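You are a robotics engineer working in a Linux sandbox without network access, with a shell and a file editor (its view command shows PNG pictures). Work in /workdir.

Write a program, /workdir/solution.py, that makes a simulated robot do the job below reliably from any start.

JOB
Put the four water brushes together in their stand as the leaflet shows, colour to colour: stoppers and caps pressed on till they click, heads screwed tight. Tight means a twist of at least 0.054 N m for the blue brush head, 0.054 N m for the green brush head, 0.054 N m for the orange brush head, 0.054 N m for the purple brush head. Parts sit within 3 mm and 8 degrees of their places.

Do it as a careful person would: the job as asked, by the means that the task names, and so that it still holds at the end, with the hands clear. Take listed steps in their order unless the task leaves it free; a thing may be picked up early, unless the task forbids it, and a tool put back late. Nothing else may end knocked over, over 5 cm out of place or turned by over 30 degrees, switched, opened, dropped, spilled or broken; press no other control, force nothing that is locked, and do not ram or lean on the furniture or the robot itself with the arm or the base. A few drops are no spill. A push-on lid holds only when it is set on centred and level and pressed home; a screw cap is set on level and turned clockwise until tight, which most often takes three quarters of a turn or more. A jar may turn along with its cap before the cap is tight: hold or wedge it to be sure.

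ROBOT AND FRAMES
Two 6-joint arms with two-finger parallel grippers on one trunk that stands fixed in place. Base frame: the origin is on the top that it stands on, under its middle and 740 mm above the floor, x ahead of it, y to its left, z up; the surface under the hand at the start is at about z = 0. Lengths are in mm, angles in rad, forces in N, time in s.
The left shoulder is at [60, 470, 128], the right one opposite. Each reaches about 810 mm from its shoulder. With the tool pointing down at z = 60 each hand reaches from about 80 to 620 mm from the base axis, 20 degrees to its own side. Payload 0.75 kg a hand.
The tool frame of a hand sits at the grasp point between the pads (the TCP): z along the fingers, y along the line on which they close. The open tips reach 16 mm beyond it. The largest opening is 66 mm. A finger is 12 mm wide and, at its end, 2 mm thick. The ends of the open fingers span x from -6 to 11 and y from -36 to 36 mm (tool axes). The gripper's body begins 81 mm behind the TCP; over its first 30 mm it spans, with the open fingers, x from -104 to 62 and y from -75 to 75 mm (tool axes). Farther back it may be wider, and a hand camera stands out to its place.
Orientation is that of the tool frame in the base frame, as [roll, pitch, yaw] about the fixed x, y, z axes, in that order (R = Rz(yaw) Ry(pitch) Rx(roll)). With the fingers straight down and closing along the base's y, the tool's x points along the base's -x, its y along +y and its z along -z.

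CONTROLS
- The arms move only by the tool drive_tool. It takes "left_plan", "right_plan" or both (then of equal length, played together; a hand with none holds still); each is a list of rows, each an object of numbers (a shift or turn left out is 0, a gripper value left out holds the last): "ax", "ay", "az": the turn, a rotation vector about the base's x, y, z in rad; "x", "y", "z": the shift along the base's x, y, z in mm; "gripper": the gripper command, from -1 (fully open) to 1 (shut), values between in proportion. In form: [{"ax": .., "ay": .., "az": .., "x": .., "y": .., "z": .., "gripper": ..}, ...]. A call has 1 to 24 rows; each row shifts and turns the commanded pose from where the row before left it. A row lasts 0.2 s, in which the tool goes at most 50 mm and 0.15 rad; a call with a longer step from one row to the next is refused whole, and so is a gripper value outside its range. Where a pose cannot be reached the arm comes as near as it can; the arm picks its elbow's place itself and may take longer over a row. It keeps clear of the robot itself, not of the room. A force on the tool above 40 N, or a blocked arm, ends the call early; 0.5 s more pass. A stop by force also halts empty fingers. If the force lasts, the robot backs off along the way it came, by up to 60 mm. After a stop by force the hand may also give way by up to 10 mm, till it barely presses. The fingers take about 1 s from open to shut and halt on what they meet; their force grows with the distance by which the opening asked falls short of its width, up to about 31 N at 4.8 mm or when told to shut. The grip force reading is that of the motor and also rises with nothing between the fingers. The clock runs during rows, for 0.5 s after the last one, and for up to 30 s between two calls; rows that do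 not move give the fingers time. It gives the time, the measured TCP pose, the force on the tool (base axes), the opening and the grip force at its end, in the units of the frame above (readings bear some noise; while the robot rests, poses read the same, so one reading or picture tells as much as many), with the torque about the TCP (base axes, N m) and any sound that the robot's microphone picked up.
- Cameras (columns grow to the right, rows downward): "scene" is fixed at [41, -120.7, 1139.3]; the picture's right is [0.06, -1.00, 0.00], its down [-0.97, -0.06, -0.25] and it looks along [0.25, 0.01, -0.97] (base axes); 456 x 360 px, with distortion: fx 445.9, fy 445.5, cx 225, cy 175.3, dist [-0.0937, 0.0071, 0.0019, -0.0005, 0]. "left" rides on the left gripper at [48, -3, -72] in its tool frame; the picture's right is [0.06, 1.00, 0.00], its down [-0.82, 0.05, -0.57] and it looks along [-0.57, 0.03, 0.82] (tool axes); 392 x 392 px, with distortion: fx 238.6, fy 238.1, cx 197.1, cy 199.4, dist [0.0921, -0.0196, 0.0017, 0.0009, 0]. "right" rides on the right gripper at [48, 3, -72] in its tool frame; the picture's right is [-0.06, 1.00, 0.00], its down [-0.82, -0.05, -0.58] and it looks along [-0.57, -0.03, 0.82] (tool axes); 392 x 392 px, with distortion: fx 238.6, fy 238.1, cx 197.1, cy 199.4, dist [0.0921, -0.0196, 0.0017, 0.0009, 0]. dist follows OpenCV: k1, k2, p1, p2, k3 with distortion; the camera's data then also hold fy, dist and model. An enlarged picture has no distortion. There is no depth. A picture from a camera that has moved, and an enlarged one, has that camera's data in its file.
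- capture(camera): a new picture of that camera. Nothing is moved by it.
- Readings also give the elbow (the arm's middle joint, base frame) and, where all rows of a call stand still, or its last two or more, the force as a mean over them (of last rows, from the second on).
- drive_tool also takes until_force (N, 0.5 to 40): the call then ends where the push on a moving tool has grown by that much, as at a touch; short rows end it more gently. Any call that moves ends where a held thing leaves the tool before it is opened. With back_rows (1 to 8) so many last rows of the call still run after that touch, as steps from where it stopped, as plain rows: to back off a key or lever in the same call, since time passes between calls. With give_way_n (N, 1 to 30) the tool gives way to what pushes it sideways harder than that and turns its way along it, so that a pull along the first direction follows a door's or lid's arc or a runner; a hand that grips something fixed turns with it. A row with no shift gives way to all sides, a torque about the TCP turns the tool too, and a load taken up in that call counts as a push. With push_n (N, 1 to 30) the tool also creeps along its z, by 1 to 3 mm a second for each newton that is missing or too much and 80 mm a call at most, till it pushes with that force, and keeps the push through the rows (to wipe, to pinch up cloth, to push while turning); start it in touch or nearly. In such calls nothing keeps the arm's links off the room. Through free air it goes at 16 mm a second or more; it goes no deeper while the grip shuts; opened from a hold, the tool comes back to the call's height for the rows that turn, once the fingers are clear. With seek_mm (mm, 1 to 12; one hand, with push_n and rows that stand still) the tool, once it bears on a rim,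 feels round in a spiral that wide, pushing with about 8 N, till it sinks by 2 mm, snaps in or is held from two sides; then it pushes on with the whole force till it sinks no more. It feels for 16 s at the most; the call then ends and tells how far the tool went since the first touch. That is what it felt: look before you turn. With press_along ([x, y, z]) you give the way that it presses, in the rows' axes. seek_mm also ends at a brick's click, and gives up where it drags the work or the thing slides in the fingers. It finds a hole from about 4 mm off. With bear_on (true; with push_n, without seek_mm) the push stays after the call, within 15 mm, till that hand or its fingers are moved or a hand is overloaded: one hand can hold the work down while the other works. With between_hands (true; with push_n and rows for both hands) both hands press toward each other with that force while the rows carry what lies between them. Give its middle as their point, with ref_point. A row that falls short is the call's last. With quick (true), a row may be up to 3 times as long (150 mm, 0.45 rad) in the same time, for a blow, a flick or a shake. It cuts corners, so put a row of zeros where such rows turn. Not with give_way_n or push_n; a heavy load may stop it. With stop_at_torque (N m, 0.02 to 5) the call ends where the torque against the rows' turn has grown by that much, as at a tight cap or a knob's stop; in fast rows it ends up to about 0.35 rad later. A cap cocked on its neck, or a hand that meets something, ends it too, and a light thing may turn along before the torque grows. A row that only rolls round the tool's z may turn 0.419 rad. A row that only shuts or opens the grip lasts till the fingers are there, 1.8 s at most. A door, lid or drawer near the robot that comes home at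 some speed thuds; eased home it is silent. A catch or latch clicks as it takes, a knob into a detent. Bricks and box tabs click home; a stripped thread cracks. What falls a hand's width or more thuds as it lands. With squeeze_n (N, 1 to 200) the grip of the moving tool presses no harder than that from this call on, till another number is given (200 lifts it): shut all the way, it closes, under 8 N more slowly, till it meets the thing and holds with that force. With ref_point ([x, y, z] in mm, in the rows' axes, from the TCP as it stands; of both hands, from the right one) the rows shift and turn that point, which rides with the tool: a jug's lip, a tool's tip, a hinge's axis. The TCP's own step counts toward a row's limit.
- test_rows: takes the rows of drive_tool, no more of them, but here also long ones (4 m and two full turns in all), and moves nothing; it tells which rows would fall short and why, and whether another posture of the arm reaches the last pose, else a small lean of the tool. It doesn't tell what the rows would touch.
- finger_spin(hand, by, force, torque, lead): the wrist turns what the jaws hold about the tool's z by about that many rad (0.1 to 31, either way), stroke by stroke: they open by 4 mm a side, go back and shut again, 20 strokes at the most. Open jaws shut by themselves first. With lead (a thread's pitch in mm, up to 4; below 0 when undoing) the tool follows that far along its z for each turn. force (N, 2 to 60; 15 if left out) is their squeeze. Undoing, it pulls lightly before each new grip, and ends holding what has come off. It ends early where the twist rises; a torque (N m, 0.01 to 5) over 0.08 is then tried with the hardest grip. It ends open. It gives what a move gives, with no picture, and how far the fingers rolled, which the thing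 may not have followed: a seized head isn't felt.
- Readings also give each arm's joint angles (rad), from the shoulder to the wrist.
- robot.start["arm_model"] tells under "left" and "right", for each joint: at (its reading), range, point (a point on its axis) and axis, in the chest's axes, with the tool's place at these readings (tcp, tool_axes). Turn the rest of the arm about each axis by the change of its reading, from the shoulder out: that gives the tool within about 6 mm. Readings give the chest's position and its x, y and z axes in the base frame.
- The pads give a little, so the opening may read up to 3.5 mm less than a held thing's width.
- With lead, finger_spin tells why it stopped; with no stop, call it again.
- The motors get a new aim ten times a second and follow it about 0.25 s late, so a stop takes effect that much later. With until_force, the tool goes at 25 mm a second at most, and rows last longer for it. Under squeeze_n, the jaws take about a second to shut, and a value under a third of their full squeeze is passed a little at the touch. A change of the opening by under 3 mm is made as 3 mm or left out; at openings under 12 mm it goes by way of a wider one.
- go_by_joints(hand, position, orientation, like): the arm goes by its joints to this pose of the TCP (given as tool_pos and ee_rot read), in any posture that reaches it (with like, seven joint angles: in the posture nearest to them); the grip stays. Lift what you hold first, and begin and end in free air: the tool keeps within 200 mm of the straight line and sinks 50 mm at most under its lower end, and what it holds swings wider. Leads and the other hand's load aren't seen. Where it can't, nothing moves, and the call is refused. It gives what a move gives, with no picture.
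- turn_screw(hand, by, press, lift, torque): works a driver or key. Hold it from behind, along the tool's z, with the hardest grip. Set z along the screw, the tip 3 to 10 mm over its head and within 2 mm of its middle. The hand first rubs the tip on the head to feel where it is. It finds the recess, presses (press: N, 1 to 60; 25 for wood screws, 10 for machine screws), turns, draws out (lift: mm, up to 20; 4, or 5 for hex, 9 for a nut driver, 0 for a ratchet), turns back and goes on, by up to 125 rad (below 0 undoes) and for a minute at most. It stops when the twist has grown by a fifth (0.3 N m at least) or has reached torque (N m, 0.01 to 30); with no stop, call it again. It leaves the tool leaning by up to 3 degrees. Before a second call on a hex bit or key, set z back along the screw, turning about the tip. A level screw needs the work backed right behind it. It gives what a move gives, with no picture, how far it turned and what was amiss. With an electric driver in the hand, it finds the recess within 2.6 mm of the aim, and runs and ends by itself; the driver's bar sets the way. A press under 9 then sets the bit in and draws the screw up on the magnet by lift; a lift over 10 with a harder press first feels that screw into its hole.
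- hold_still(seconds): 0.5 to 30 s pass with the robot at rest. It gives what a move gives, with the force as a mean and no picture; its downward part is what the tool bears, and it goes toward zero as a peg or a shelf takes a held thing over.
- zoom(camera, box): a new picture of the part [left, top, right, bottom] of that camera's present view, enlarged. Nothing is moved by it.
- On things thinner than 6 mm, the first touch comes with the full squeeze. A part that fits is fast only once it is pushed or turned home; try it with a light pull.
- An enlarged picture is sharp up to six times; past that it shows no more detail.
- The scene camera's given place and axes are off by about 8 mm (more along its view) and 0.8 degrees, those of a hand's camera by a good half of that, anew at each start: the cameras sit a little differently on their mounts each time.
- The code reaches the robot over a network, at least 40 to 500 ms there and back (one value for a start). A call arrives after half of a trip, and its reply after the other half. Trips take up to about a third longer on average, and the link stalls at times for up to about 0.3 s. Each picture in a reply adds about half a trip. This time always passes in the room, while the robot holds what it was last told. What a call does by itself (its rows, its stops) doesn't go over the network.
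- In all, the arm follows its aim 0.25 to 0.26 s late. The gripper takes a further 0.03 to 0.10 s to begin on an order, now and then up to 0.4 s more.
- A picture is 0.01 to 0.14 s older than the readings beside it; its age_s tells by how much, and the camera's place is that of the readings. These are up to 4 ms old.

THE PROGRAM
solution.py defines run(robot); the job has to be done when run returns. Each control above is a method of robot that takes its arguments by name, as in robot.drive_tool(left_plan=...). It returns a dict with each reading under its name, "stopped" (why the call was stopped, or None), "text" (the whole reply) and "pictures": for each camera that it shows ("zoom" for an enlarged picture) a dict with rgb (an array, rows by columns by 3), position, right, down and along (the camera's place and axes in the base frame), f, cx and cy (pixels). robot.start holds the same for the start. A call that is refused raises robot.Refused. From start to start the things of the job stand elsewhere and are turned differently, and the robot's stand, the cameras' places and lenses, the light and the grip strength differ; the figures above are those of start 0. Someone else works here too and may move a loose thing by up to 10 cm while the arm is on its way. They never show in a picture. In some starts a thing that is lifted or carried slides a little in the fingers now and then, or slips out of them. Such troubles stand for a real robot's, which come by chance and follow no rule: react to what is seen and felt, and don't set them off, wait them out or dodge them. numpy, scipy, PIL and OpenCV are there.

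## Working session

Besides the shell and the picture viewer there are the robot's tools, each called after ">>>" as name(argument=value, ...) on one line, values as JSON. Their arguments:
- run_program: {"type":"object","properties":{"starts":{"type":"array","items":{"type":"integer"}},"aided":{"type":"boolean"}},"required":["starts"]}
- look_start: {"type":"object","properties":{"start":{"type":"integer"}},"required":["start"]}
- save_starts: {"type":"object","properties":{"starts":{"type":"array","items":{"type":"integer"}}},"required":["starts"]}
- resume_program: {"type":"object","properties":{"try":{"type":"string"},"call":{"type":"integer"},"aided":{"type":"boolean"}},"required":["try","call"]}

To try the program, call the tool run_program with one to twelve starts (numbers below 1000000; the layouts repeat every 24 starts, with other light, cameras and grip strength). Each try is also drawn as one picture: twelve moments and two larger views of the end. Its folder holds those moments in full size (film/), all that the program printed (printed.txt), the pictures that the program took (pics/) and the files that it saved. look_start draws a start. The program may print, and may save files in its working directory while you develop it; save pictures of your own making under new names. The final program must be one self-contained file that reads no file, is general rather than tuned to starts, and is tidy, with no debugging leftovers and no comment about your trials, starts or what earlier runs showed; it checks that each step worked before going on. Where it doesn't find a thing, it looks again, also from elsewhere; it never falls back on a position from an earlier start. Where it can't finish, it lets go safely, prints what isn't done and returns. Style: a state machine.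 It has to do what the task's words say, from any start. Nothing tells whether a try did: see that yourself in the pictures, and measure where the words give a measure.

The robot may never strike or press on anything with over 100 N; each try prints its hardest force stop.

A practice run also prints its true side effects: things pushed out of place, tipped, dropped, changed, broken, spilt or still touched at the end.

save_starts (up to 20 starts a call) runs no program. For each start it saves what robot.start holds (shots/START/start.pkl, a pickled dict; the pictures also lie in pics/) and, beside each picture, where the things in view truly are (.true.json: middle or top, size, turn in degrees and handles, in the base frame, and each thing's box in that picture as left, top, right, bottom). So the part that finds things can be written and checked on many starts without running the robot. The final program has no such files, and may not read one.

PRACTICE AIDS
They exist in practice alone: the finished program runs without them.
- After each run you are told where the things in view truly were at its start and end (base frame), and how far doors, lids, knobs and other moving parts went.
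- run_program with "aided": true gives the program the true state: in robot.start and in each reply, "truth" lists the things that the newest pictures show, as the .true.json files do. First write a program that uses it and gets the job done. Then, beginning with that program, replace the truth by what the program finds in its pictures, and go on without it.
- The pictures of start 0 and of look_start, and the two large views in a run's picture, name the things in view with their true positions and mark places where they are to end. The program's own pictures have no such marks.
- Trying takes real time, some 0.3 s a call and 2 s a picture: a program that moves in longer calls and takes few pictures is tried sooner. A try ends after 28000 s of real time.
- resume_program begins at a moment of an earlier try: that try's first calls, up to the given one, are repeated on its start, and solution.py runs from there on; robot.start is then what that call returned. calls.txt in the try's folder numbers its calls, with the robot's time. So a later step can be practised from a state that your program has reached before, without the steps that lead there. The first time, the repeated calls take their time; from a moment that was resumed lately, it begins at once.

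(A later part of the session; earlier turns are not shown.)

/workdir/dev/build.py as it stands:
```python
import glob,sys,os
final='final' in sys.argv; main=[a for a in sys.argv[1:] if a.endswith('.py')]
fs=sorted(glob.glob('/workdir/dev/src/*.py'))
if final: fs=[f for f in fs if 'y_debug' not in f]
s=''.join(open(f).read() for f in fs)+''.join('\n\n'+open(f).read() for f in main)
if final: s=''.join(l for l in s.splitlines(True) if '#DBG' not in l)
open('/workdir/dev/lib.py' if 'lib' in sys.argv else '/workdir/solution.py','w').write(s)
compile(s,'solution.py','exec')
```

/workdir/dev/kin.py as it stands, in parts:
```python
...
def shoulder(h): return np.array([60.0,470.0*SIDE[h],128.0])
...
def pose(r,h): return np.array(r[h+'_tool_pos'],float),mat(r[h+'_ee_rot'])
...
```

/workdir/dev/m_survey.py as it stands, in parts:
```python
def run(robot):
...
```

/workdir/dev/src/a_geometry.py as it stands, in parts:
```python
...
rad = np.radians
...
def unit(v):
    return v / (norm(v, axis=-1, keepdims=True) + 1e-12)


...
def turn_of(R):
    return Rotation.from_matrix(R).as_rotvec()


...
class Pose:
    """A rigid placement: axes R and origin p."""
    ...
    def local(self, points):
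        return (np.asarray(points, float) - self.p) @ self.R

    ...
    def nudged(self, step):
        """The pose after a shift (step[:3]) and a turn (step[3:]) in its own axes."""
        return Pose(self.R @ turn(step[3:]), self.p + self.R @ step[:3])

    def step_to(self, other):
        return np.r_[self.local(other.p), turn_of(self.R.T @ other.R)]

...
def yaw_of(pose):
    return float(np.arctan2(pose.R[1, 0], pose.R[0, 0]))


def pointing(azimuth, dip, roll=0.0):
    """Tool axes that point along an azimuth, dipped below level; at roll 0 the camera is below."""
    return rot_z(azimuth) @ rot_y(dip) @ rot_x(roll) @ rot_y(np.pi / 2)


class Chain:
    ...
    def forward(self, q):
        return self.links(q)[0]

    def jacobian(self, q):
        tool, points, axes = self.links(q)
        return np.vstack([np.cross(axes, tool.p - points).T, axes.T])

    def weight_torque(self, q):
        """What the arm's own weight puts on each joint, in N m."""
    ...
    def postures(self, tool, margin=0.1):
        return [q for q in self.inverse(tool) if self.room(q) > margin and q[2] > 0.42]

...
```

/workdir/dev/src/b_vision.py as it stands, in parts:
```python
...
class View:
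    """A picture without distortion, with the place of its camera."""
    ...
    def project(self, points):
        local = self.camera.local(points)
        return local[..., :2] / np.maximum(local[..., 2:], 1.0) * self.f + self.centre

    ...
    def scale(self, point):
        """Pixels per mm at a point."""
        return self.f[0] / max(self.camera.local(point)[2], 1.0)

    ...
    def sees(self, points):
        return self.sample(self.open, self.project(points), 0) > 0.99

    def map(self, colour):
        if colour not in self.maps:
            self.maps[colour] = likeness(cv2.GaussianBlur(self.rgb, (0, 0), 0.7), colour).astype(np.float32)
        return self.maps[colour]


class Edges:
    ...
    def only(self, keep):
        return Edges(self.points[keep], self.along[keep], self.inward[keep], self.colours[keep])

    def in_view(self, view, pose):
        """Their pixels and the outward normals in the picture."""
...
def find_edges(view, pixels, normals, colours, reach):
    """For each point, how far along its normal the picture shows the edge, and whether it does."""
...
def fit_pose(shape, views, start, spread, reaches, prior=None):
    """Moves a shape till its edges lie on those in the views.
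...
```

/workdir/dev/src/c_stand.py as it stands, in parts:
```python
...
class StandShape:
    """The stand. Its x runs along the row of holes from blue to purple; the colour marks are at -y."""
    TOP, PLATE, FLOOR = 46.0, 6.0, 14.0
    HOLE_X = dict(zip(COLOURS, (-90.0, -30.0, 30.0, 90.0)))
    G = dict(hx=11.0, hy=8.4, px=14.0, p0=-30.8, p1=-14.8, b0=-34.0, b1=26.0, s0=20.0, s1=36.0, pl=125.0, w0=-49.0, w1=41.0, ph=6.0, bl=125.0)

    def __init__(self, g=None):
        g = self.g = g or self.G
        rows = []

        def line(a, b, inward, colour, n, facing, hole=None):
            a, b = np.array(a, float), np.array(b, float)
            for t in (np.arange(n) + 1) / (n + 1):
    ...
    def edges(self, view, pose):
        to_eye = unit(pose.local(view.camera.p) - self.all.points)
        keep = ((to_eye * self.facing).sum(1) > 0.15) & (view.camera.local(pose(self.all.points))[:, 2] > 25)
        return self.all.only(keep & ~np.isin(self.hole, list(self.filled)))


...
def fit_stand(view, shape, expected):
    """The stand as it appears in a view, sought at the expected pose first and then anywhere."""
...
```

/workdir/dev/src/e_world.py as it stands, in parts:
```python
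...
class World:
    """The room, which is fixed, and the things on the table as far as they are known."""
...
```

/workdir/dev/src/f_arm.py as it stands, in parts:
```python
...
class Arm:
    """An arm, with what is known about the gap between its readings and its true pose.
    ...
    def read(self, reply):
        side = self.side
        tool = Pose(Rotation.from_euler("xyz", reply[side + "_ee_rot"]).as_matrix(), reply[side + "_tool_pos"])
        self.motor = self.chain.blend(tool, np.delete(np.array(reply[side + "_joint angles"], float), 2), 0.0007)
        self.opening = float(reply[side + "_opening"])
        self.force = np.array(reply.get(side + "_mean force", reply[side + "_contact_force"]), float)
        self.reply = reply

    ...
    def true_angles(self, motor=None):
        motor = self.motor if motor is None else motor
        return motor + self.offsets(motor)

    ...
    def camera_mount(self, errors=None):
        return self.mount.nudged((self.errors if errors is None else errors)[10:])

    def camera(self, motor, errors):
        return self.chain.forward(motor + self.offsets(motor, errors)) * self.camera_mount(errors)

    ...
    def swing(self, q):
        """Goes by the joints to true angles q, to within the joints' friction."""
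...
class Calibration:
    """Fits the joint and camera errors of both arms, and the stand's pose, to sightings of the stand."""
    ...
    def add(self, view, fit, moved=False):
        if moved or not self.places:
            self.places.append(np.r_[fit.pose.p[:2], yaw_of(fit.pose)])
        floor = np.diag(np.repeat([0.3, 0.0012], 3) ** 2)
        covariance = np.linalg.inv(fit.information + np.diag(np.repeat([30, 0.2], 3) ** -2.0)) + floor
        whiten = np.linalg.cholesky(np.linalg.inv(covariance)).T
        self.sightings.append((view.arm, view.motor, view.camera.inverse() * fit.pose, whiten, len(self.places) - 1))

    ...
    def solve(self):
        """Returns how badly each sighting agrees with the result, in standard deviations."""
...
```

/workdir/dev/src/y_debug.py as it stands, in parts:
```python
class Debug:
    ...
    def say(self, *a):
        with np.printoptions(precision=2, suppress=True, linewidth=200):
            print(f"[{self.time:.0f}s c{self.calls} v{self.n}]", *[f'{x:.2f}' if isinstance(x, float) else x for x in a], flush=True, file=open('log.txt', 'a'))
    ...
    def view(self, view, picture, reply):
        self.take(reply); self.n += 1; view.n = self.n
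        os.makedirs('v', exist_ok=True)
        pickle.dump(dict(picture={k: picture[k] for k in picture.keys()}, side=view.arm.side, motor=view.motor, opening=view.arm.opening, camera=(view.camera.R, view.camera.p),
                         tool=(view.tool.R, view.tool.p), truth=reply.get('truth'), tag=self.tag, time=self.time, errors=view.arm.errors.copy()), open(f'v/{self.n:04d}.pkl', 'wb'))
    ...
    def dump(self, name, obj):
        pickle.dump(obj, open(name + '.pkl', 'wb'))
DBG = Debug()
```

```bash
cd /workdir; python3 dev/build.py lib; ls runs/010_start2 runs/010_start2/v | head -70; cat runs/010_start2/log.txt | cut -c1-220; ls my | head -80
```

```text
runs/010_start2:
cal.pkl
calls.txt
film
film.png
log.txt
pics
printed.txt
solution.py
v

runs/010_start2/v:
0001.pkl
0002.pkl
0003.pkl
0004.pkl
0005.pkl
0006.pkl
0007.pkl
0008.pkl
0009.pkl
0010.pkl
0011.pkl
0012.pkl
0013.pkl
0014.pkl
0015.pkl
0016.pkl
0017.pkl
0018.pkl
0019.pkl
0020.pkl
0021.pkl
0022.pkl
0023.pkl
0024.pkl
0025.pkl
0026.pkl
0027.pkl
0028.pkl
0029.pkl
0030.pkl
0031.pkl
0032.pkl
0033.pkl
0034.pkl
[7s c5 v1] first (array([272.86, -59.26,  -6.34]), -3.0981577522882757, 0.9951923076923077, 207)
[11s c8 v2] left 0 75 0 (array([8.8, 2. , 4.3, 0.6, 0.2, 0.4]), 1.0, 208)
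[14s c11 v3] left 45 50 0 (array([ 0.6,  0.6, -0.5, -0.6,  0.7,  0.2]), 0.95, 118)
[18s c14 v4] left -45 50 0 (array([-0.4, -1.2, -0.3, -0.4, -0.4, -0.1]), 0.88, 173)
[22s c17 v5] left 0 40 0 (array([-0.1, -0.5, -0. , -0.6,  0.2,  0.1]), 0.9, 180)
[26s c20 v6] left 0 70 90 (array([ 0.3,  0.4,  0.1,  0.3, -0.4, -0.1]), 0.94, 135)
[29s c23 v7] left 30 80 180 (array([-0. , -0.7,  0.2, -1.1, -0.2,  0. ]), 1.0, 101)
[34s c26 v8] left -30 70 -90 (array([-0.2,  0.3, -0. ,  0.3,  0.1, -0. ]), 0.93, 134)
[39s c29 v9] left -20 55 150 (array([ 0.3,  0.9,  0. ,  0.8, -0.1, -0.1]), 1.0, 178)
[44s c33 v10] left 20 35 30 (array([-0.1, -0.6, -0.2, -0.6,  0.1, -0. ]), 0.87, 180)
[44s c33 v10] [1.96 1.68 0.66 1.29 1.44 1.22 1.08 0.9  2.12 1.38] [  -0.     -0.27   -0.47   36.18   12.97   11.43    0.23   -0.11   -1.4    -3.43 4391.76   93.59 1664.62    6.31    5.31    2.5 ]
[70s c55 v17] right 0 75 0 (array([ 4.7,  5.5,  0.6,  0.4, -3.6, -0.6]), 1.0, 126)
[74s c58 v18] right 45 50 0 (array([-0.6,  0.8,  0.2, -1.3,  0.2, -0. ]), 0.98, 142)
[78s c61 v19] right -45 50 0 (array([ 1.5, -0.2,  0.5, -0.2, -0.9,  0. ]), 1.0, 101)
[82s c64 v20] right 0 40 0 (array([ 1. , -0. ,  1. , -0.7, -0.6,  0.4]), 0.95, 126)
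[86s c67 v21] right 0 70 90 (array([-0.6,  1. , -1. , -0.9, -0.6,  0.3]), 1.0, 95)
[90s c70 v22] right 30 80 180 (array([-0.1, -0.4,  0.3, -1.2, -0.1,  0. ]), 1.0, 126)
[95s c73 v23] right -30 70 -90 (array([-0.5, -0.4,  0.4, -0.3,  0.6, -0. ]), 1.0, 109)
[99s c76 v24] right -20 55 150 (array([-0.4, -0.5,  0.9, -0.9,  0.3,  0.1]), 1.0, 138)
[105s c80 v25] right 20 35 30 (array([ 0.1,  0.2, -0.3, -0.4, -0.4,  0.2]), 0.85, 122)
[105s c80 v25] [2.09 1.9  0.82 1.23 1.24 1.57 1.05 0.93 2.65 1.16 0.55 5.16 1.32 3.54 1.37 0.94 1.48 2.61 1.85] [   23.46     4.52    -3.41   -48.28   -28.7    -13.03    -0.16    -0.46    -0.98     0.88  -814.21 -3433.88
[136s c108 v34] stand [261.55 -63.25   0.  ] -176.07 {'name': 'brush stand', 'centre': [259.0, -59.0, 23.0], 'size': [250.0, 90.0, 46.0], 'yaw': -177.0, 'tilt': 0, 'foot_top_z': [0.0, 46.0]} real 110.36
leaf.png
m.png
mont.py
mont0.png
mont12.png
parts.png
truths.py
```

View /workdir/start0/pics/000_scene.png

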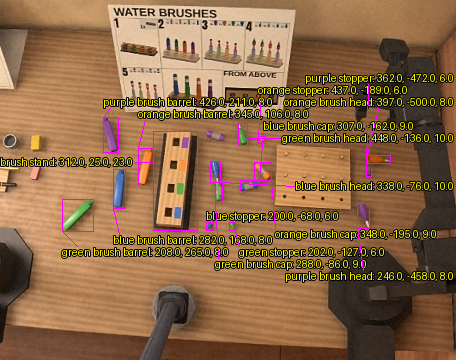

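```bash
cd /workdir; cat my/mont.py; cat > dev/off.py <<'EOF'
"""offline helpers"""
import sys, glob, pickle, os
sys.path.insert(0,'/workdir/dev')
from lib import *
def load_view(path):
    d=pickle.load(open(path,'rb'))
    v=View(d['picture'],Pose(*d['camera']),Pose(*d['tool']),d['opening']); v.d=d; v.motor=d['motor']; v.side=d['side']; v.tag=d['tag']; v.path=path
    return v
def run_views(run,tag=None):
    vs=[load_view(p) for p in sorted(glob.glob(f'/workdir/runs/{run}/v/*.pkl'))]
    return [v for v in vs if tag is None or v.tag==tag]
def montage(ims,cols,path,size=None):
    ims=[np.clip(i,0,255).astype(np.uint8) for i in ims]
    if size: ims=[cv2.resize(i,(size,size*i.shape[0]//i.shape[1]),interpolation=cv2.INTER_AREA if size<i.shape[1] else cv2.INTER_CUBIC) for i in ims]
    h=max(i.shape[0] for i in ims); w=max(i.shape[1] for i in ims); rows=(len(ims)+cols-1)//cols
    out=np.zeros((rows*h,cols*w,3),np.uint8)
    for k,i in enumerate(ims):
        if i.ndim==2: i=np.dstack([i]*3)
        out[k//cols*h:k//cols*h+i.shape[0],k%cols*w:k%cols*w+i.shape[1]]=i
    cv2.imwrite(path,out[...,::-1])
def draw_edges(im,view,shape,pose,col=(255,0,0),k=1):
    e=shape.edges(view,pose)
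    if len(e.points)==0: return im
    for p in view.project(pose(e.points)):
        if np.abs(p).max()<5000: cv2.circle(im,tuple(((p+0.5)*k*16-8).round().astype(int)),12,col,-1,cv2.LINE_AA,4)
    return im
def img(view,k=1):
    im=np.clip(view.rgb,0,255).astype(np.uint8).copy()
    return cv2.resize(im,None,fx=k,fy=k,interpolation=cv2.INTER_CUBIC) if k!=1 else im
RUNS=['009_start0','009_start1']+[f'010_start{s}' for s in (2,5,9,13,18,21,22,23)]
EOF
python3 - <<'EOF'
import sys; sys.path.insert(0,'/workdir/dev')
from off import *
vs=run_views('010_start13','survey'); print(len(vs), vs[0].rgb.shape, vs[0].f, [round(v.f[0]) for v in vs])
montage([v.rgb for v in vs],4,'my/m.png',392)
EOF
```

```text
import pickle, numpy as np, cv2
ims=[]
for s in range(20):
    d=pickle.load(open(f'shots/{s}/start.pkl','rb'))
    p=d['pictures']['scene']
    im=np.ascontiguousarray(p['rgb'][...,::-1]).copy()
    print(s,im.shape,p['position'],p['along'],p['f'],d['left_tool_pos'],d['right_tool_pos'],d['chest position'], d['pictures']['left']['rgb'].shape, d['pictures']['left']['f'])
    im=cv2.resize(im,(456,360))
    cv2.putText(im,str(s),(5,25),0,0.9,(0,0,255),2)
    ims.append(im)
for k in range(0,20,12):
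    g=ims[k:k+12]
    while len(g)<12: g.append(np.zeros_like(ims[0]))
    cv2.imwrite(f'my/mont{k}.png',np.vstack([np.hstack(g[i*4:i*4+4]) for i in range(3)]))
15 (392, 392, 3) [455. 455.] [455, 455, 457, 455, 459, 461, 443, 453, 449, 455, 457, 461, 459, 457, 457]
```

View /workdir/my/m.png

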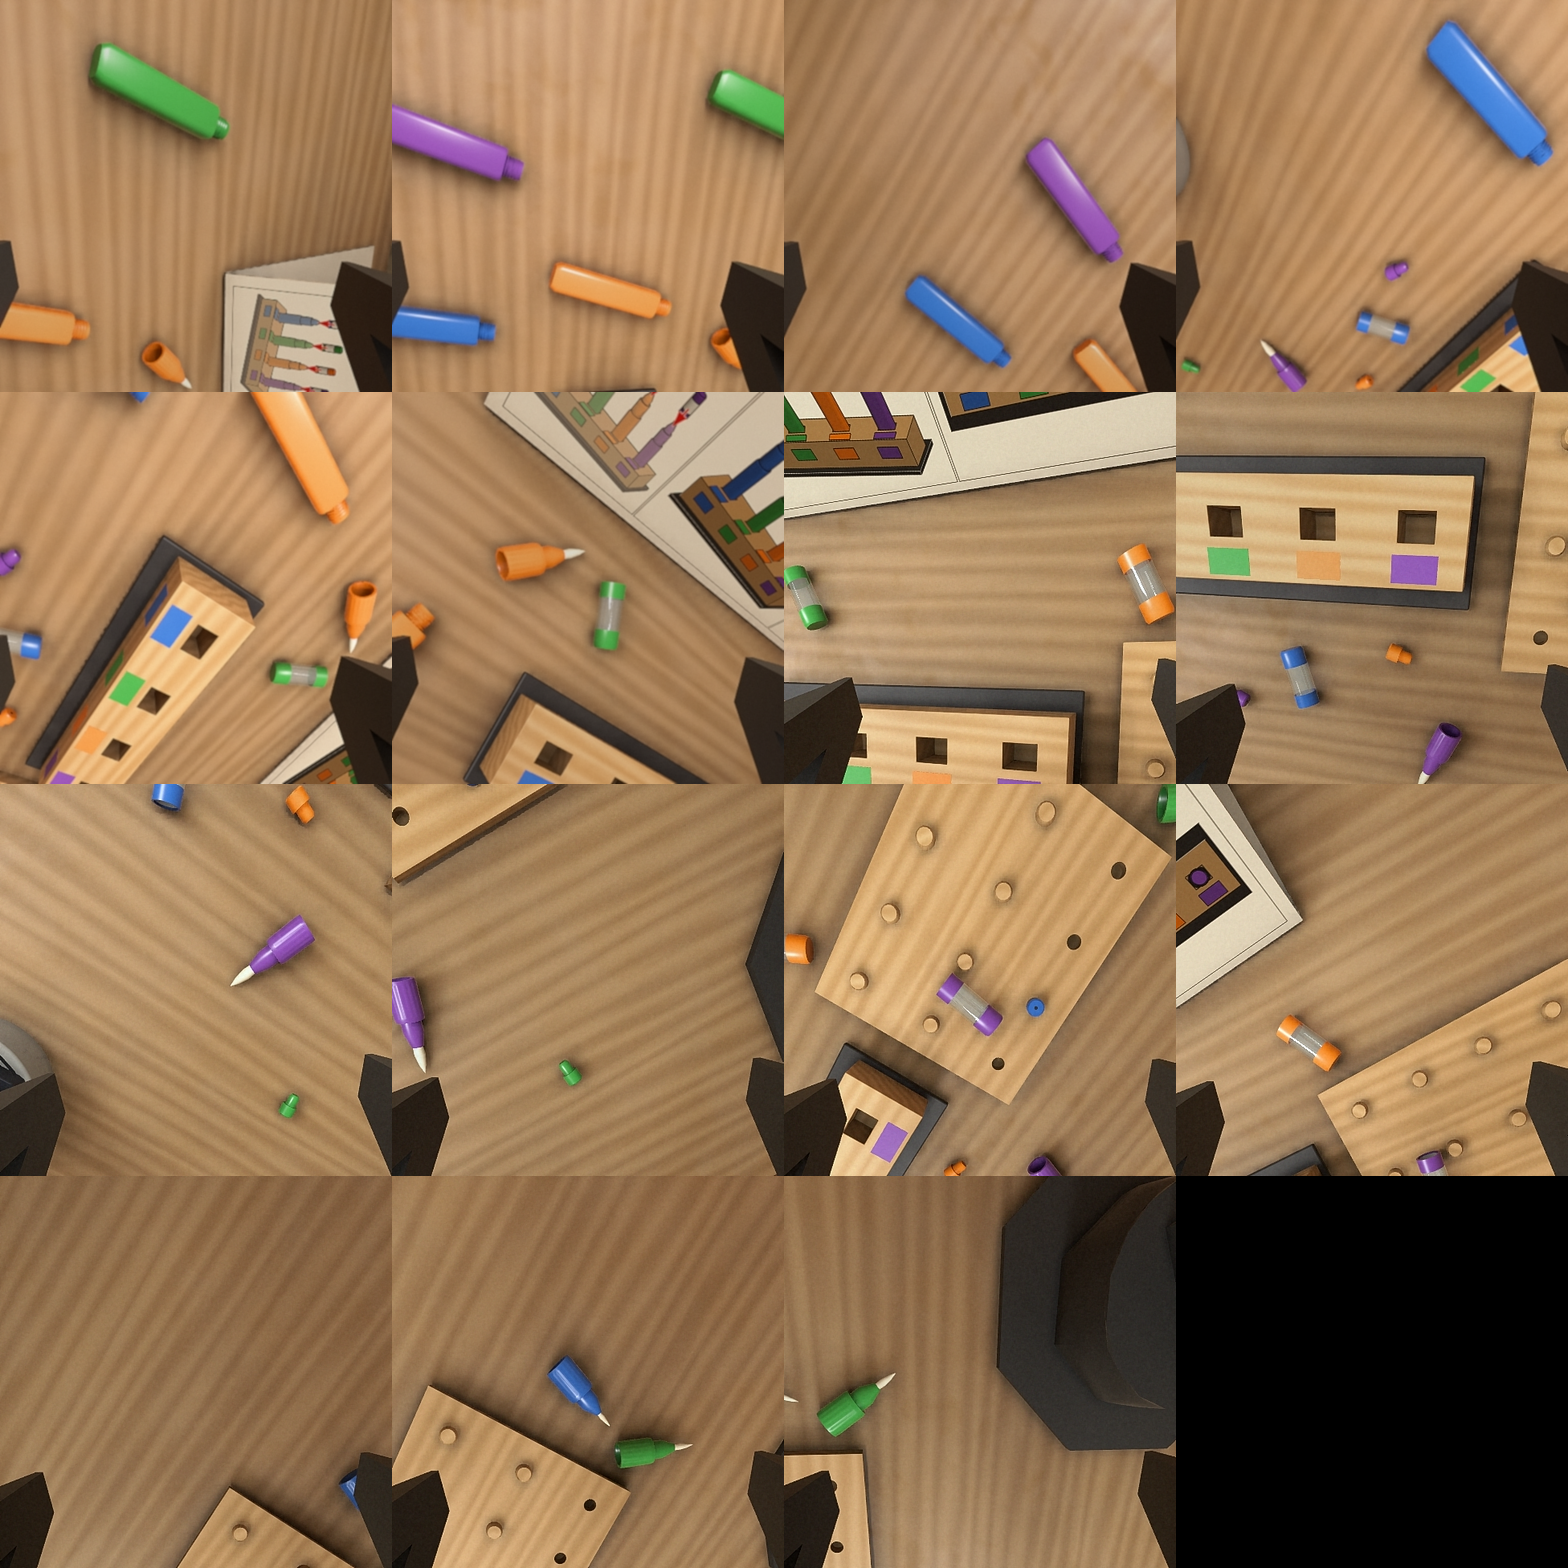

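```bash
cd /workdir; cat > dev/ba2.py <<'EOF'
from off import *
g=dict(StandShape.G); keys=[k for k in g if k not in('pl','bl')]
views=[]
for r in RUNS:
    cal=pickle.load(open(f'/workdir/runs/{r}/cal.pkl','rb')); st=Pose(*cal['stand'])
    for v in run_views(r,'cal'):
        f=fit_stand(v,StandShape(),st)
        if f: v.pose=f.pose; v.run=r; views.append(v)
print(len(views))
for it in range(4):
    sh=StandShape(g); shs=[StandShape({**g,k:g[k]+0.01}) for k in keys]
    H=np.zeros((len(keys),)*2); b=np.zeros(len(keys)); res=[]
    for v in views:
        f=fit_pose(sh,[v],v.pose,(30,30,30,.1,.1,.1),(2.5,1.5,1)); v.pose=pose=f.pose
        to_eye=unit(pose.local(v.camera.p)-sh.all.points)
        keep=((to_eye*sh.facing).sum(1)>0.15)&(v.camera.local(pose(sh.all.points))[:,2]>25)&v.sees(pose(sh.all.points)[None])[0]
        e=sh.all.only(keep); px,n=e.in_view(v,pose); sc=v.scale(pose.p)
        found,good=find_edges(v,px,n,e.colours,max(2,2.5*sc))
        Jp=np.array([((v.project(pose.nudged(s)(e.points))-px)*n).sum(1)/s.sum() for s in np.diag([.01]*3+[1e-4]*3)]).T
        Jg=np.array([((v.project(pose(s.all.points[keep]))-px)*n).sum(1)/0.01 for s in shs]).T
        w=good/(1+(found/1.0)**2)
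        A=Jp.T@(Jp*w[:,None]); B=Jp.T@(Jg*w[:,None]); Ai=np.linalg.inv(A+1e-6*np.eye(6))
        H+=Jg.T@(Jg*w[:,None])-B.T@Ai@B; b+=Jg.T@(w*found)-B.T@Ai@(Jp.T@(w*found))
        res+=list(found[good])
    d=np.linalg.solve(H+0.5*np.eye(len(keys)),b)
    for k,x in zip(keys,d): g[k]+=x
    print(np.median(np.abs(res)),{k:round(g[k],2) for k in keys})
print(np.round(np.sqrt(np.diag(np.linalg.inv(H+1e-3*np.eye(len(keys)))))*0.3,2))
ims=[draw_edges(img(v,2),v,StandShape(g),v.pose,k=2) for v in [views[i] for i in (3,4,9,23,28,37)]]
montage(ims,3,'/workdir/my/m.png',620)
EOF
cd dev; time python3 ba2.py
```

```text
187
0.13034939765930176 {'hx': np.float64(11.01), 'hy': np.float64(8.51), 'px': np.float64(13.97), 'p0': np.float64(-30.88), 'p1': np.float64(-15.01), 'b0': np.float64(-33.85), 'b1': np.float64(26.25), 's0': np.float64(19.78), 's1': np.float64(35.63), 'w0': np.float64(-48.2), 'w1': np.float64(40.15), 'ph': np.float64(8.32)}
0.10406374931335449 {'hx': np.float64(11.01), 'hy': np.float64(8.52), 'px': np.float64(13.97), 'p0': np.float64(-30.89), 'p1': np.float64(-15.03), 'b0': np.float64(-33.81), 'b1': np.float64(26.24), 's0': np.float64(19.73), 's1': np.float64(35.58), 'w0': np.float64(-47.99), 'w1': np.float64(40.06), 'ph': np.float64(8.33)}
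0.10372602939605713 {'hx': np.float64(11.01), 'hy': np.float64(8.52), 'px': np.float64(13.97), 'p0': np.float64(-30.89), 'p1': np.float64(-15.03), 'b0': np.float64(-33.79), 'b1': np.float64(26.23), 's0': np.float64(19.72), 's1': np.float64(35.56), 'w0': np.float64(-47.9), 'w1': np.float64(40.03), 'ph': np.float64(8.31)}
0.10377192497253418 {'hx': np.float64(11.01), 'hy': np.float64(8.52), 'px': np.float64(13.97), 'p0': np.float64(-30.89), 'p1': np.float64(-15.03), 'b0': np.float64(-33.79), 'b1': np.float64(26.22), 's0': np.float64(19.71), 's1': np.float64(35.55), 'w0': np.float64(-47.87), 'w1': np.float64(40.02), 'ph': np.float64(8.3)}
[0.   0.   0.   0.01 0.01 0.01 0.03 0.02 0.03 0.02 0.03 0.03]
real	0m8.131s
user	0m7.294s
sys	0m0.807s
```

View /workdir/my/m.png

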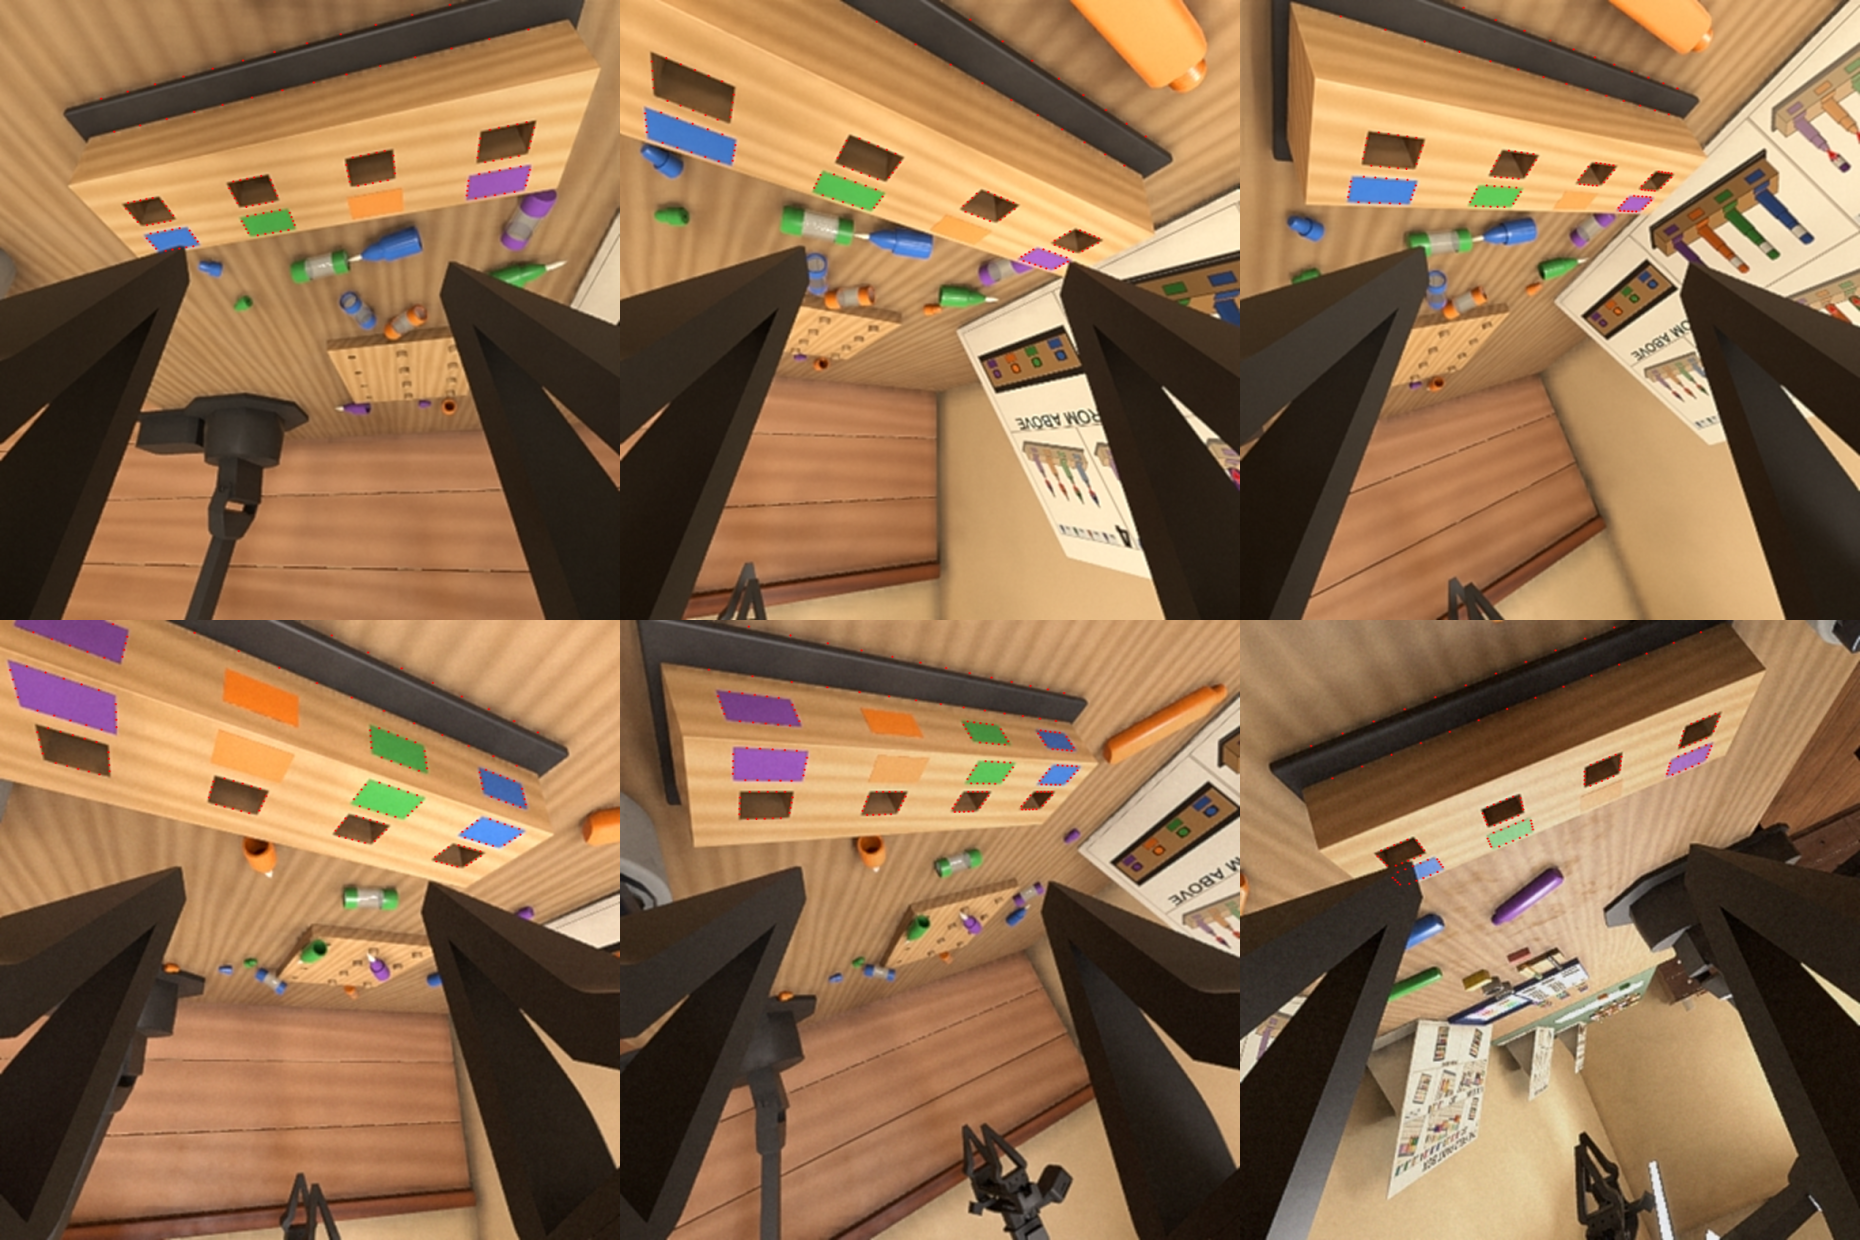

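```bash
cd /workdir; python3 - <<'EOF'
import re
p='dev/src/c_stand.py'; s=open(p).read()
s=s.replace("G = dict(hx=11.0, hy=8.4, px=14.0, p0=-30.8, p1=-14.8, b0=-34.0, b1=26.0, s0=20.0, s1=36.0, pl=125.0, w0=-49.0, w1=41.0, ph=6.0, bl=125.0)",
"G = dict(hx=11.0, hy=8.5, px=14.0, p0=-30.95, p1=-15.0, b0=-33.9, b1=26.1, s0=19.85, s1=35.7, pl=125.0, w0=-48.1, w1=40.1, ph=8.15, bl=120.0)")
open(p,'w').write(s)
EOF
python3 dev/build.py lib
cat >> dev/off.py <<'EOF'
class FakeRobot:
    def __init__(s,n): s.start=pickle.load(open(f'/workdir/shots/{n%24}/start.pkl','rb'))
def offline(run):
    n=int(run.split('start')[1]); w=World(); rb=FakeRobot(n); w.arms=[Arm(rb,s,w) for s in('left','right')]
    return w
def reposed(v,w):
    arm=w.arms[v.side=='right']; tool=arm.chain.forward(arm.true_angles(v.motor))
    u=View(v.d['picture'],tool*arm.camera_mount(),tool,v.d['opening']); u.arm=arm; u.motor=v.motor; u.d=v.d; u.side=v.side; u.tag=v.tag; u.path=v.path
    return u
EOF
cat > dev/cal2.py <<'EOF'
from off import *
np.set_printoptions(precision=2,suppress=True,linewidth=200)
out={}
allm=[]
for r in RUNS:
    w=offline(r); cal=Calibration(w); old=pickle.load(open(f'/workdir/runs/{r}/cal.pkl','rb')); st=Pose(*old['stand']); sh=StandShape(); S=[]
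    for v in run_views(r,'cal'):
        v.arm=w.arms[v.side=='right']; f=fit_stand(v,sh,st)
        if f: cal.add(v,f); S.append((v,f))
    m=cal.solve(); m=cal.solve()
    raw=np.array([(a.camera(mo,a.errors)*seen).step_to(w.stand) for a,mo,seen,wh,pl in cal.sightings])*[1,1,1,57.3,57.3,57.3]
    allm.append(raw); t=old['truth']['brush stand']
    print(r,'chi',np.round(np.sort(m)[-3:],1),'rms',raw.std(0),'stand err',w.stand([0,-4,23])-t['centre'],round(np.degrees(yaw_of(w.stand))-t['yaw'],1))
    for a in w.arms: print('    ',a.errors[:6]*1000,a.errors[6:10]*1000,a.errors[10:13],a.errors[13:]*1000)
    out[r]=dict(errors=[a.errors for a in w.arms],stand=(w.stand.R,w.stand.p))
pickle.dump(out,open('/workdir/dev/cal2.pkl','wb'))
EOF
cd dev; time python3 cal2.py
```

```text
009_start0 chi [1.5 1.9 2.2] rms [0.18 0.25 0.17 0.29 0.16 0.06] stand err [2.06 0.67 0.  ] -0.3
     [ -6.24  -0.2   -3.65  17.98  -8.93 -61.85] [ 0.3   0.88 -1.44 -3.48] [-1.6  -1.04 -4.87] [-3.05  0.99  3.31]
     [-25.27   1.86   1.91  42.22  12.74 -22.17] [-0.27  0.45 -2.78 -1.  ] [2.47 3.06 1.26] [-0.05  2.3   0.34]
009_start1 chi [1.7 1.8 2. ] rms [0.17 0.31 0.19 0.28 0.14 0.09] stand err [-2.02 -0.43  0.  ] -0.1
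     [ -3.25   2.1   -1.07  -0.8   18.34 -51.83] [-0.22 -0.42  1.18  4.6 ] [  1.38  -1.22 -11.34] [2.07 0.75 2.23]
     [-7.96  2.21 -0.35 10.29 17.58 52.02] [ 0.18  0.52 -2.75 -3.13] [ 0.52  3.12 -1.42] [-0.59 -2.25  0.27]
010_start2 chi [1.6 1.7 2. ] rms [0.2  0.22 0.23 0.25 0.17 0.08] stand err [ 2.79 -1.39  0.  ] 0.9
     [-20.9    2.51  -0.83  36.75   8.95  14.07] [-0.4  -0.59 -1.35  3.76] [ 4.31 -1.14  3.7 ] [6.55 6.13 2.99]
     [ 21.44   1.59  -2.34 -48.15 -28.95 -14.04] [ 0.01 -0.07  0.31 -1.08] [-0.92 -3.68  0.29] [-11.56  -0.49  -0.73]
010_start5 chi [1.9 1.9 2.5] rms [0.2  0.31 0.32 0.36 0.15 0.07] stand err [-5.14 -1.86  0.  ] -0.1
     [-1.69  4.22 -4.19 13.4  26.52  4.19] [-0.07 -0.49  1.46  2.94] [-0.95 -2.22  9.97] [-4.83 -3.   -2.11]
     [-26.05  -3.77   3.35  51.34  35.35  43.82] [ 0.39  0.77 -0.97 -6.44] [-4.1  -2.    5.03] [ 0.68 -0.09  2.31]
010_start9 chi [1.5 1.9 2. ] rms [0.14 0.32 0.14 0.3  0.11 0.07] stand err [-1.58 -1.02  0.  ] 0.2
     [ 29.04   8.3   -7.49 -63.8    2.24 -13.43] [-0.6  -1.11  3.51  4.03] [-2.46  0.91 10.59] [-5.12  1.1   1.72]
     [  6.34   3.76   2.56 -28.29   5.83 -85.27] [-0.4  -0.02 -2.07  3.05] [-0.77  0.58  2.92] [-3.4   1.8  -1.79]
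010_start13 chi [1.8 2.  2.2] rms [0.37 0.37 0.57 0.42 0.17 0.06] stand err [ 3.27 -3.41  0.  ] -1.2
     [ -4.17  -6.06   3.99  33.81 -37.72  32.73] [ 0.31 -0.17  2.25 -1.44] [2.22 5.05 3.89] [0.08 8.42 4.26]
     [-30.53  -6.24   2.52  38.51  26.18  21.74] [ 0.13 -0.23  2.33 -0.64] [-2.5  -1.62 -1.62] [-5.86  1.94  2.62]
010_start18 chi [2.  2.1 2.5] rms [0.32 0.41 0.46 0.5  0.21 0.07] stand err [-4.21  3.64  0.  ] 0.0
     [ 25.96   6.06  -0.97 -82.72  23.35 -72.46] [ 0.07 -0.64  3.34  2.97] [-1.88 -3.73 -2.3 ] [-5.69 -1.27  2.18]
     [-13.71  -3.17  -7.49  54.98  29.28 -27.09] [-0.3  -1.    2.29  2.49] [2.51 6.86 2.22] [-0.97  3.14  0.72]
010_start21 chi [1.8 2.  2.1] rms [0.24 0.26 0.24 0.32 0.18 0.09] stand err [0.76 0.8  0.  ] -0.5
     [-18.86  -6.47  -1.4   52.35   1.43 -37.51] [ 0.49  1.38 -1.68 -5.02] [1.61 2.77 1.56] [-2.63 -0.39  0.82]
     [-14.12 -11.16   4.39  36.26   1.17   9.09] [ 0.14  0.51  3.55 -0.07] [-0.15  1.    2.79] [4.41 3.97 3.16]
010_start22 chi [1.9 1.9 2.7] rms [0.26 0.3  0.3  0.33 0.15 0.06] stand err [3.68 2.4  0.  ] 0.3
     [ -0.03   1.56   1.46 -17.7  -11.02 -26.35] [ 0.12  0.34 -1.28  0.7 ] [-5.79 -0.71  3.31] [-1.09  5.04  5.59]
     [ -5.2    0.94   0.92  16.25 -21.17  25.29] [-0.37 -0.12 -1.56  2.52] [1.03 3.76 4.88] [-3.36  0.19  0.88]
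010_start23 chi [2.  2.1 2.4] rms [0.25 0.37 0.25 0.36 0.12 0.05] stand err [0.31 1.31 0.  ] -0.1
     [  3.88  -7.94   6.05  -3.17  -8.99 -38.85] [ 0.49 -0.13  4.41 -2.51] [-3.28  1.14 -4.27] [7.01 0.53 2.42]
     [-21.52 -14.53   8.19  77.35 -19.02 -20.16] [ 0.58  1.2  -1.95 -7.84] [-1.61 -1.42 -4.65] [-4.71 -3.48 -2.89]
real	0m15.909s
user	0m15.687s
sys	0m0.295s
```

```bash
cd /workdir; sed -n 1,60p runs/006_start0/solution.py; python3 - <<'EOF'
import pickle
L=pickle.load(open('/workdir/runs/006_start0/log.pkl','rb'))
print(type(L),len(L)); 
x=L[5]; print(type(x), [ (k if not isinstance(k,dict) else list(k.keys())) for k in (x if not isinstance(x,dict) else x.keys())])
EOF
```

```text
import sys; sys.path.insert(0,'/workdir/dev')
import numpy as np, time, pickle
from kin import *
def run(robot):
    log=[]; 
    def go(h,p,R,q=None):
        qs=[q for q in ik_all(h,np.array(p,float),R) if (q>QLO).all() and (q<QHI).all()]
        q=min(qs,key=lambda q:abs(q[3])+0.5*abs(q[5]))
        r=robot.go_by_joints(hand=h,position=[float(x) for x in p],orientation=[float(x) for x in rpy(R)],like=[float(x) for x in np.insert(q,2,0)])
        return q,r
    def step(h,qa,qb,n=1,rest=0):
        rows=[]
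        for i in range(n):
            p0,R0=fk(h,qa+(qb-qa)*i/n); p1,R1=fk(h,qa+(qb-qa)*(i+1)/n); w=rv(R1@R0.T); d=p1-p0
            rows.append(dict(x=d[0],y=d[1],z=d[2],ax=w[0],ay=w[1],az=w[2]))
        rows+= [dict(x=0)]*rest
        return robot.drive_tool(**{h+'_plan':[{k:float(v) for k,v in r.items()} for r in rows]})
    def rec(tag,h,qc,r,pic=False):
        e={k:v for k,v in r.items() if k not in('pictures','text')}; e.update(tag=tag,h=h,qc=qc.copy())
        if pic:
            t=time.time(); c=robot.capture(camera=h); e['pic']=dict(c['pictures'][h]); print('pic',time.time()-t)
        log.append(e)
    h='right'
    qc,r=go(h,[290,-110,150],aim(np.radians(90),np.radians(45)))
    rec('go',h,qc,r,True)
    for j in range(6):
        for d in [0.06,-0.01,-0.01,-0.01,-0.01,-0.08,0.01,0.01,0.01,0.01,0.02]:
            d*= (0.5 if j<3 else 1.5)
            qn=qc.copy(); qn[j]+=d; r=step(h,qc,qn,2); qc=qn
            rec(f'j{j}',h,qc,r,False)
    pickle.dump(log,open('log.pkl','wb'))
    # postures looking at the stand
    for (p,az,el,roll) in [([300,-30,130],90,90,0),([300,-30,130],45,90,0),([300,-30,130],0,90,0),([300,-30,130],135,90,0),([300,-20,120],90,60,0),([300,-20,120],90,30,0),([300,-30,120],30,30,0),([300,-30,120],60,45,0),([300,-30,130],90,15,0),([300,-30,160],90,45,180),([250,-30,120],90,60,0),([370,-30,120],90,60,0),([330,-150,150],90,60,0),([330,-330,110],90,70,0),([330,-330,110],0,70,0),([330,-100,70],90,70,0),([220,-110,50],90,70,0),([320,-200,60],90,70,0),([440,-190,60],90,70,0)]:
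        try:
            qc,r=go(h,p,aim(*np.radians([az,el,roll])))
        except Exception as e:
            print('fail',p,az,el,e); continue
        r=robot.hold_still(seconds=0.5)
        rec('pose',h,qc,r,True)
    pickle.dump(log,open('log.pkl','wb'))
<class 'list'> 86
<class 'dict'> ['stopped', 'time', 'left_tool_pos', 'left_ee_rot', 'left_contact_force', 'left_moment', 'left_opening', 'left_finger_force', 'left_joint angles', 'left_elbow', 'right_tool_pos', 'right_ee_rot', 'right_contact_force', 'right_moment', 'right_opening', 'right_finger_force', 'right_joint angles', 'right_elbow', "right joints allow a turn about the tool's z of", 'chest position', 'chest axes', 'tag', 'h', 'qc']
```

```bash
cd /workdir/dev; cat > fr1.py <<'EOF'
from off import *
np.set_printoptions(precision=2,suppress=True,linewidth=200)
L=pickle.load(open('/workdir/runs/006_start0/log.pkl','rb'))
w=offline('start0'); a=w.arms[1]
import kin
rows=[]
for e in L:
    a.read(e); qc=e['qc']; q=a.motor
    J=a.chain.jacobian(q).copy(); J[:3]/=1000
    tau=J.T@np.r_[e['right_contact_force'],e['right_moment']]
    rows.append((q-qc,tau,q,a.chain.weight_torque(q)))
D=np.array([r[0] for r in rows])*1000; T=np.array([r[1] for r in rows]); W=np.array([r[3] for r in rows])
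for j in range(6):
    A=np.c_[T[:,j],W[:,j],np.ones(len(T))]; c=np.linalg.lstsq(A,D[:,j],rcond=None)[0]
    print(j,'mrad per Nm',c,'K',1000/c[0],'res',(D[:,j]-A@c).std(),'range tau',T[:,j].min(),T[:,j].max())
for j in range(6):
    i=1+11*j; print(j); print('  cmd',np.array([L[k]['qc'][j]-L[0]['qc'][j] for k in range(i-1,i+11)])*1000); print('  q  ',np.array([rows[k][2][j]-L[0]['qc'][j] for k in range(i-1,i+11)])*1000); print('  tau',T[i-1:i+11,j])
EOF
python3 fr1.py
```

```text
0 mrad per Nm [ 1.22  0.   -1.22] K 819.6520290745414 res 3.088163600031676 range tau -1.595361513987109 1.1527306845404648
1 mrad per Nm [ 6.2  -1.32 18.41] K 161.21636797114235 res 4.7767590062031156 range tau -1.3784506782465202 2.9522508278125725
2 mrad per Nm [ 1.78  2.26 -0.6 ] K 561.3373668748983 res 2.2210360089056276 range tau -3.4072111414666675 4.460286103553886
3 mrad per Nm [ 8.29 17.32 -0.22] K 120.55969183357973 res 4.261879015703033 range tau -0.5515288388762194 0.7860810106849888
4 mrad per Nm [ 0.59 11.33  0.78] K 1708.5110347460222 res 3.126617520427798 range tau -2.1697932828805864 3.1544869736978858
5 mrad per Nm [25.83  0.    1.11] K 38.710670577759196 res 5.6112086916851185 range tau -0.20970360350245995 0.1818901634575112
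0
  cmd [  0.  30.  25.  20.  15.  10. -30. -25. -20. -15. -10.   0.]
  q   [ -4.55  26.37  26.    25.18  21.38  14.89 -28.76 -29.16 -27.79 -20.54 -16.45  -4.92]
  tau [-0.97 -0.79 -0.49 -0.55 -0.83 -0.33 -0.4  -0.91 -1.13 -1.57 -0.96 -1.6 ]
1
  cmd [  0.  30.  25.  20.  15.  10. -30. -25. -20. -15. -10.  -0.]
  q   [18.62 31.18 31.1  31.08 30.86 30.91 -7.19 -7.36 -7.22 -7.2  -5.3   3.9 ]
  tau [ 0.62 -1.09 -0.48 -0.54  0.79  0.75  0.49  0.34  0.42 -0.27 -0.89 -1.34]
2
  cmd [  0.  30.  25.  20.  15.  10. -30. -25. -20. -15. -10.  -0.]
  q   [  8.4   32.2   32.64  32.46  29.38  23.36 -16.31 -16.37 -16.6  -11.21  -8.22   6.35]
  tau [-0.79 -1.43  0.21  1.44  2.44  2.65  2.67  0.63 -0.68 -1.59 -2.06 -1.46]
3
  cmd [  0.  90.  75.  60.  45.  30. -90. -75. -60. -45. -30.   0.]
  q   [ -1.9   78.94  74.98  55.8   38.33  33.26 -85.44 -84.   -65.83 -48.94 -44.08  -7.36]
  tau [ 0.34 -0.24  0.08  0.26 -0.05  0.32  0.33 -0.32  0.1   0.21 -0.3  -0.13]
4
  cmd [  0.  90.  75.  60.  45.  30. -90. -75. -60. -45. -30.   0.]
  q   [  3.93  88.24  75.56  66.85  46.22  39.09 -83.32 -75.75 -61.2  -48.85 -29.34  -1.33]
  tau [ 0.17 -0.13 -0.21  0.62  0.06  0.08 -0.64  0.04 -0.47 -0.31  0.12 -0.42]
5
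  cmd [  0.  90.  75.  60.  45.  30. -90. -75. -60. -45. -30.   0.]
  q   [ -3.19  78.39  88.6   69.93  57.73  35.29 -75.27 -69.92 -61.55 -54.17 -27.98  -5.5 ]
  tau [-0.02 -0.21  0.17  0.02 -0.04 -0.02  0.14 -0.02 -0.19 -0.21 -0.03 -0.18]
```

```bash
cd /workdir; cat > dev/m_fric.py <<'EOF'
def rows_for(arm, qs):
    rows = []; last = arm.chain.forward(arm.command)
    for q in qs:
        now = arm.chain.forward(q)
        rows.append(dict(zip(("x", "y", "z", "ax", "ay", "az"), map(float, np.r_[now.p - last.p, turn_of(now.R @ last.R.T)]))))
        last = now
    arm.command = np.array(qs[-1]); return rows

def run(robot):
    world = World(); arms = world.arms = [Arm(robot, s, world) for s in ("left", "right")]
    log = []; rng = np.random.default_rng(1)
    for arm in arms:
        s = np.sign(arm.chain.shoulder[1])
        tool = Pose(pointing(-s * rad(25), rad(30)), (330, s * 170, 230))
        arm.swing(min(arm.chain.postures(tool), key=lambda q: abs(q[3])))
    def play(tag, offs, **kw):
        r = robot.drive_tool(**{a.side + "_plan": rows_for(a, [a.command + o for o in offs]) for a in arms}, **kw)
        for a in arms:
            a.read(r); log.append((tag, a.side, r['time'], a.command.copy(), a.motor.copy(), a.force.copy(), np.array(r[a.side + '_moment'])))
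        return r
    unit_ = np.array([1, 1.5, 1.2, 2, 1.5, 2.5]) / 1000
    r = play('rest', [0 * unit_] * 3); DBG.say(r['text'], list(r.keys()))
    for sgn in (1, -1):
        for k in range(24): play('step', [sgn * unit_])
    for k in range(3): play('rest', [0 * unit_] * 10)
    amp = np.array([12, 18, 14, 20, 14, 24]) / 1000
    for k in range(8):
        d = rng.normal(size=6) * 0.02
        play('dither', [d + amp * (1 - i / 11) * (-1) ** i for i in range(12) for _ in range(2)][:-1] + [d])
    for k in range(8):
        d = rng.normal(size=6) * 0.02
        play('dither1', [d + amp * (1 - i / 22) * (-1) ** i for i in range(23)] + [d])
    for k in range(8):
        sg = rng.choice([-1, 1], 6); d = sg * unit_ * 25
        play('ramp', [d * (1 - (1 - (i + 1) / 16) ** 2) for i in range(16)])
        play('after', [0 * d] * 3)
    DBG.dump('fric', log)
EOF
python3 dev/build.py dev/m_fric.py
```

```text
(no output)
```

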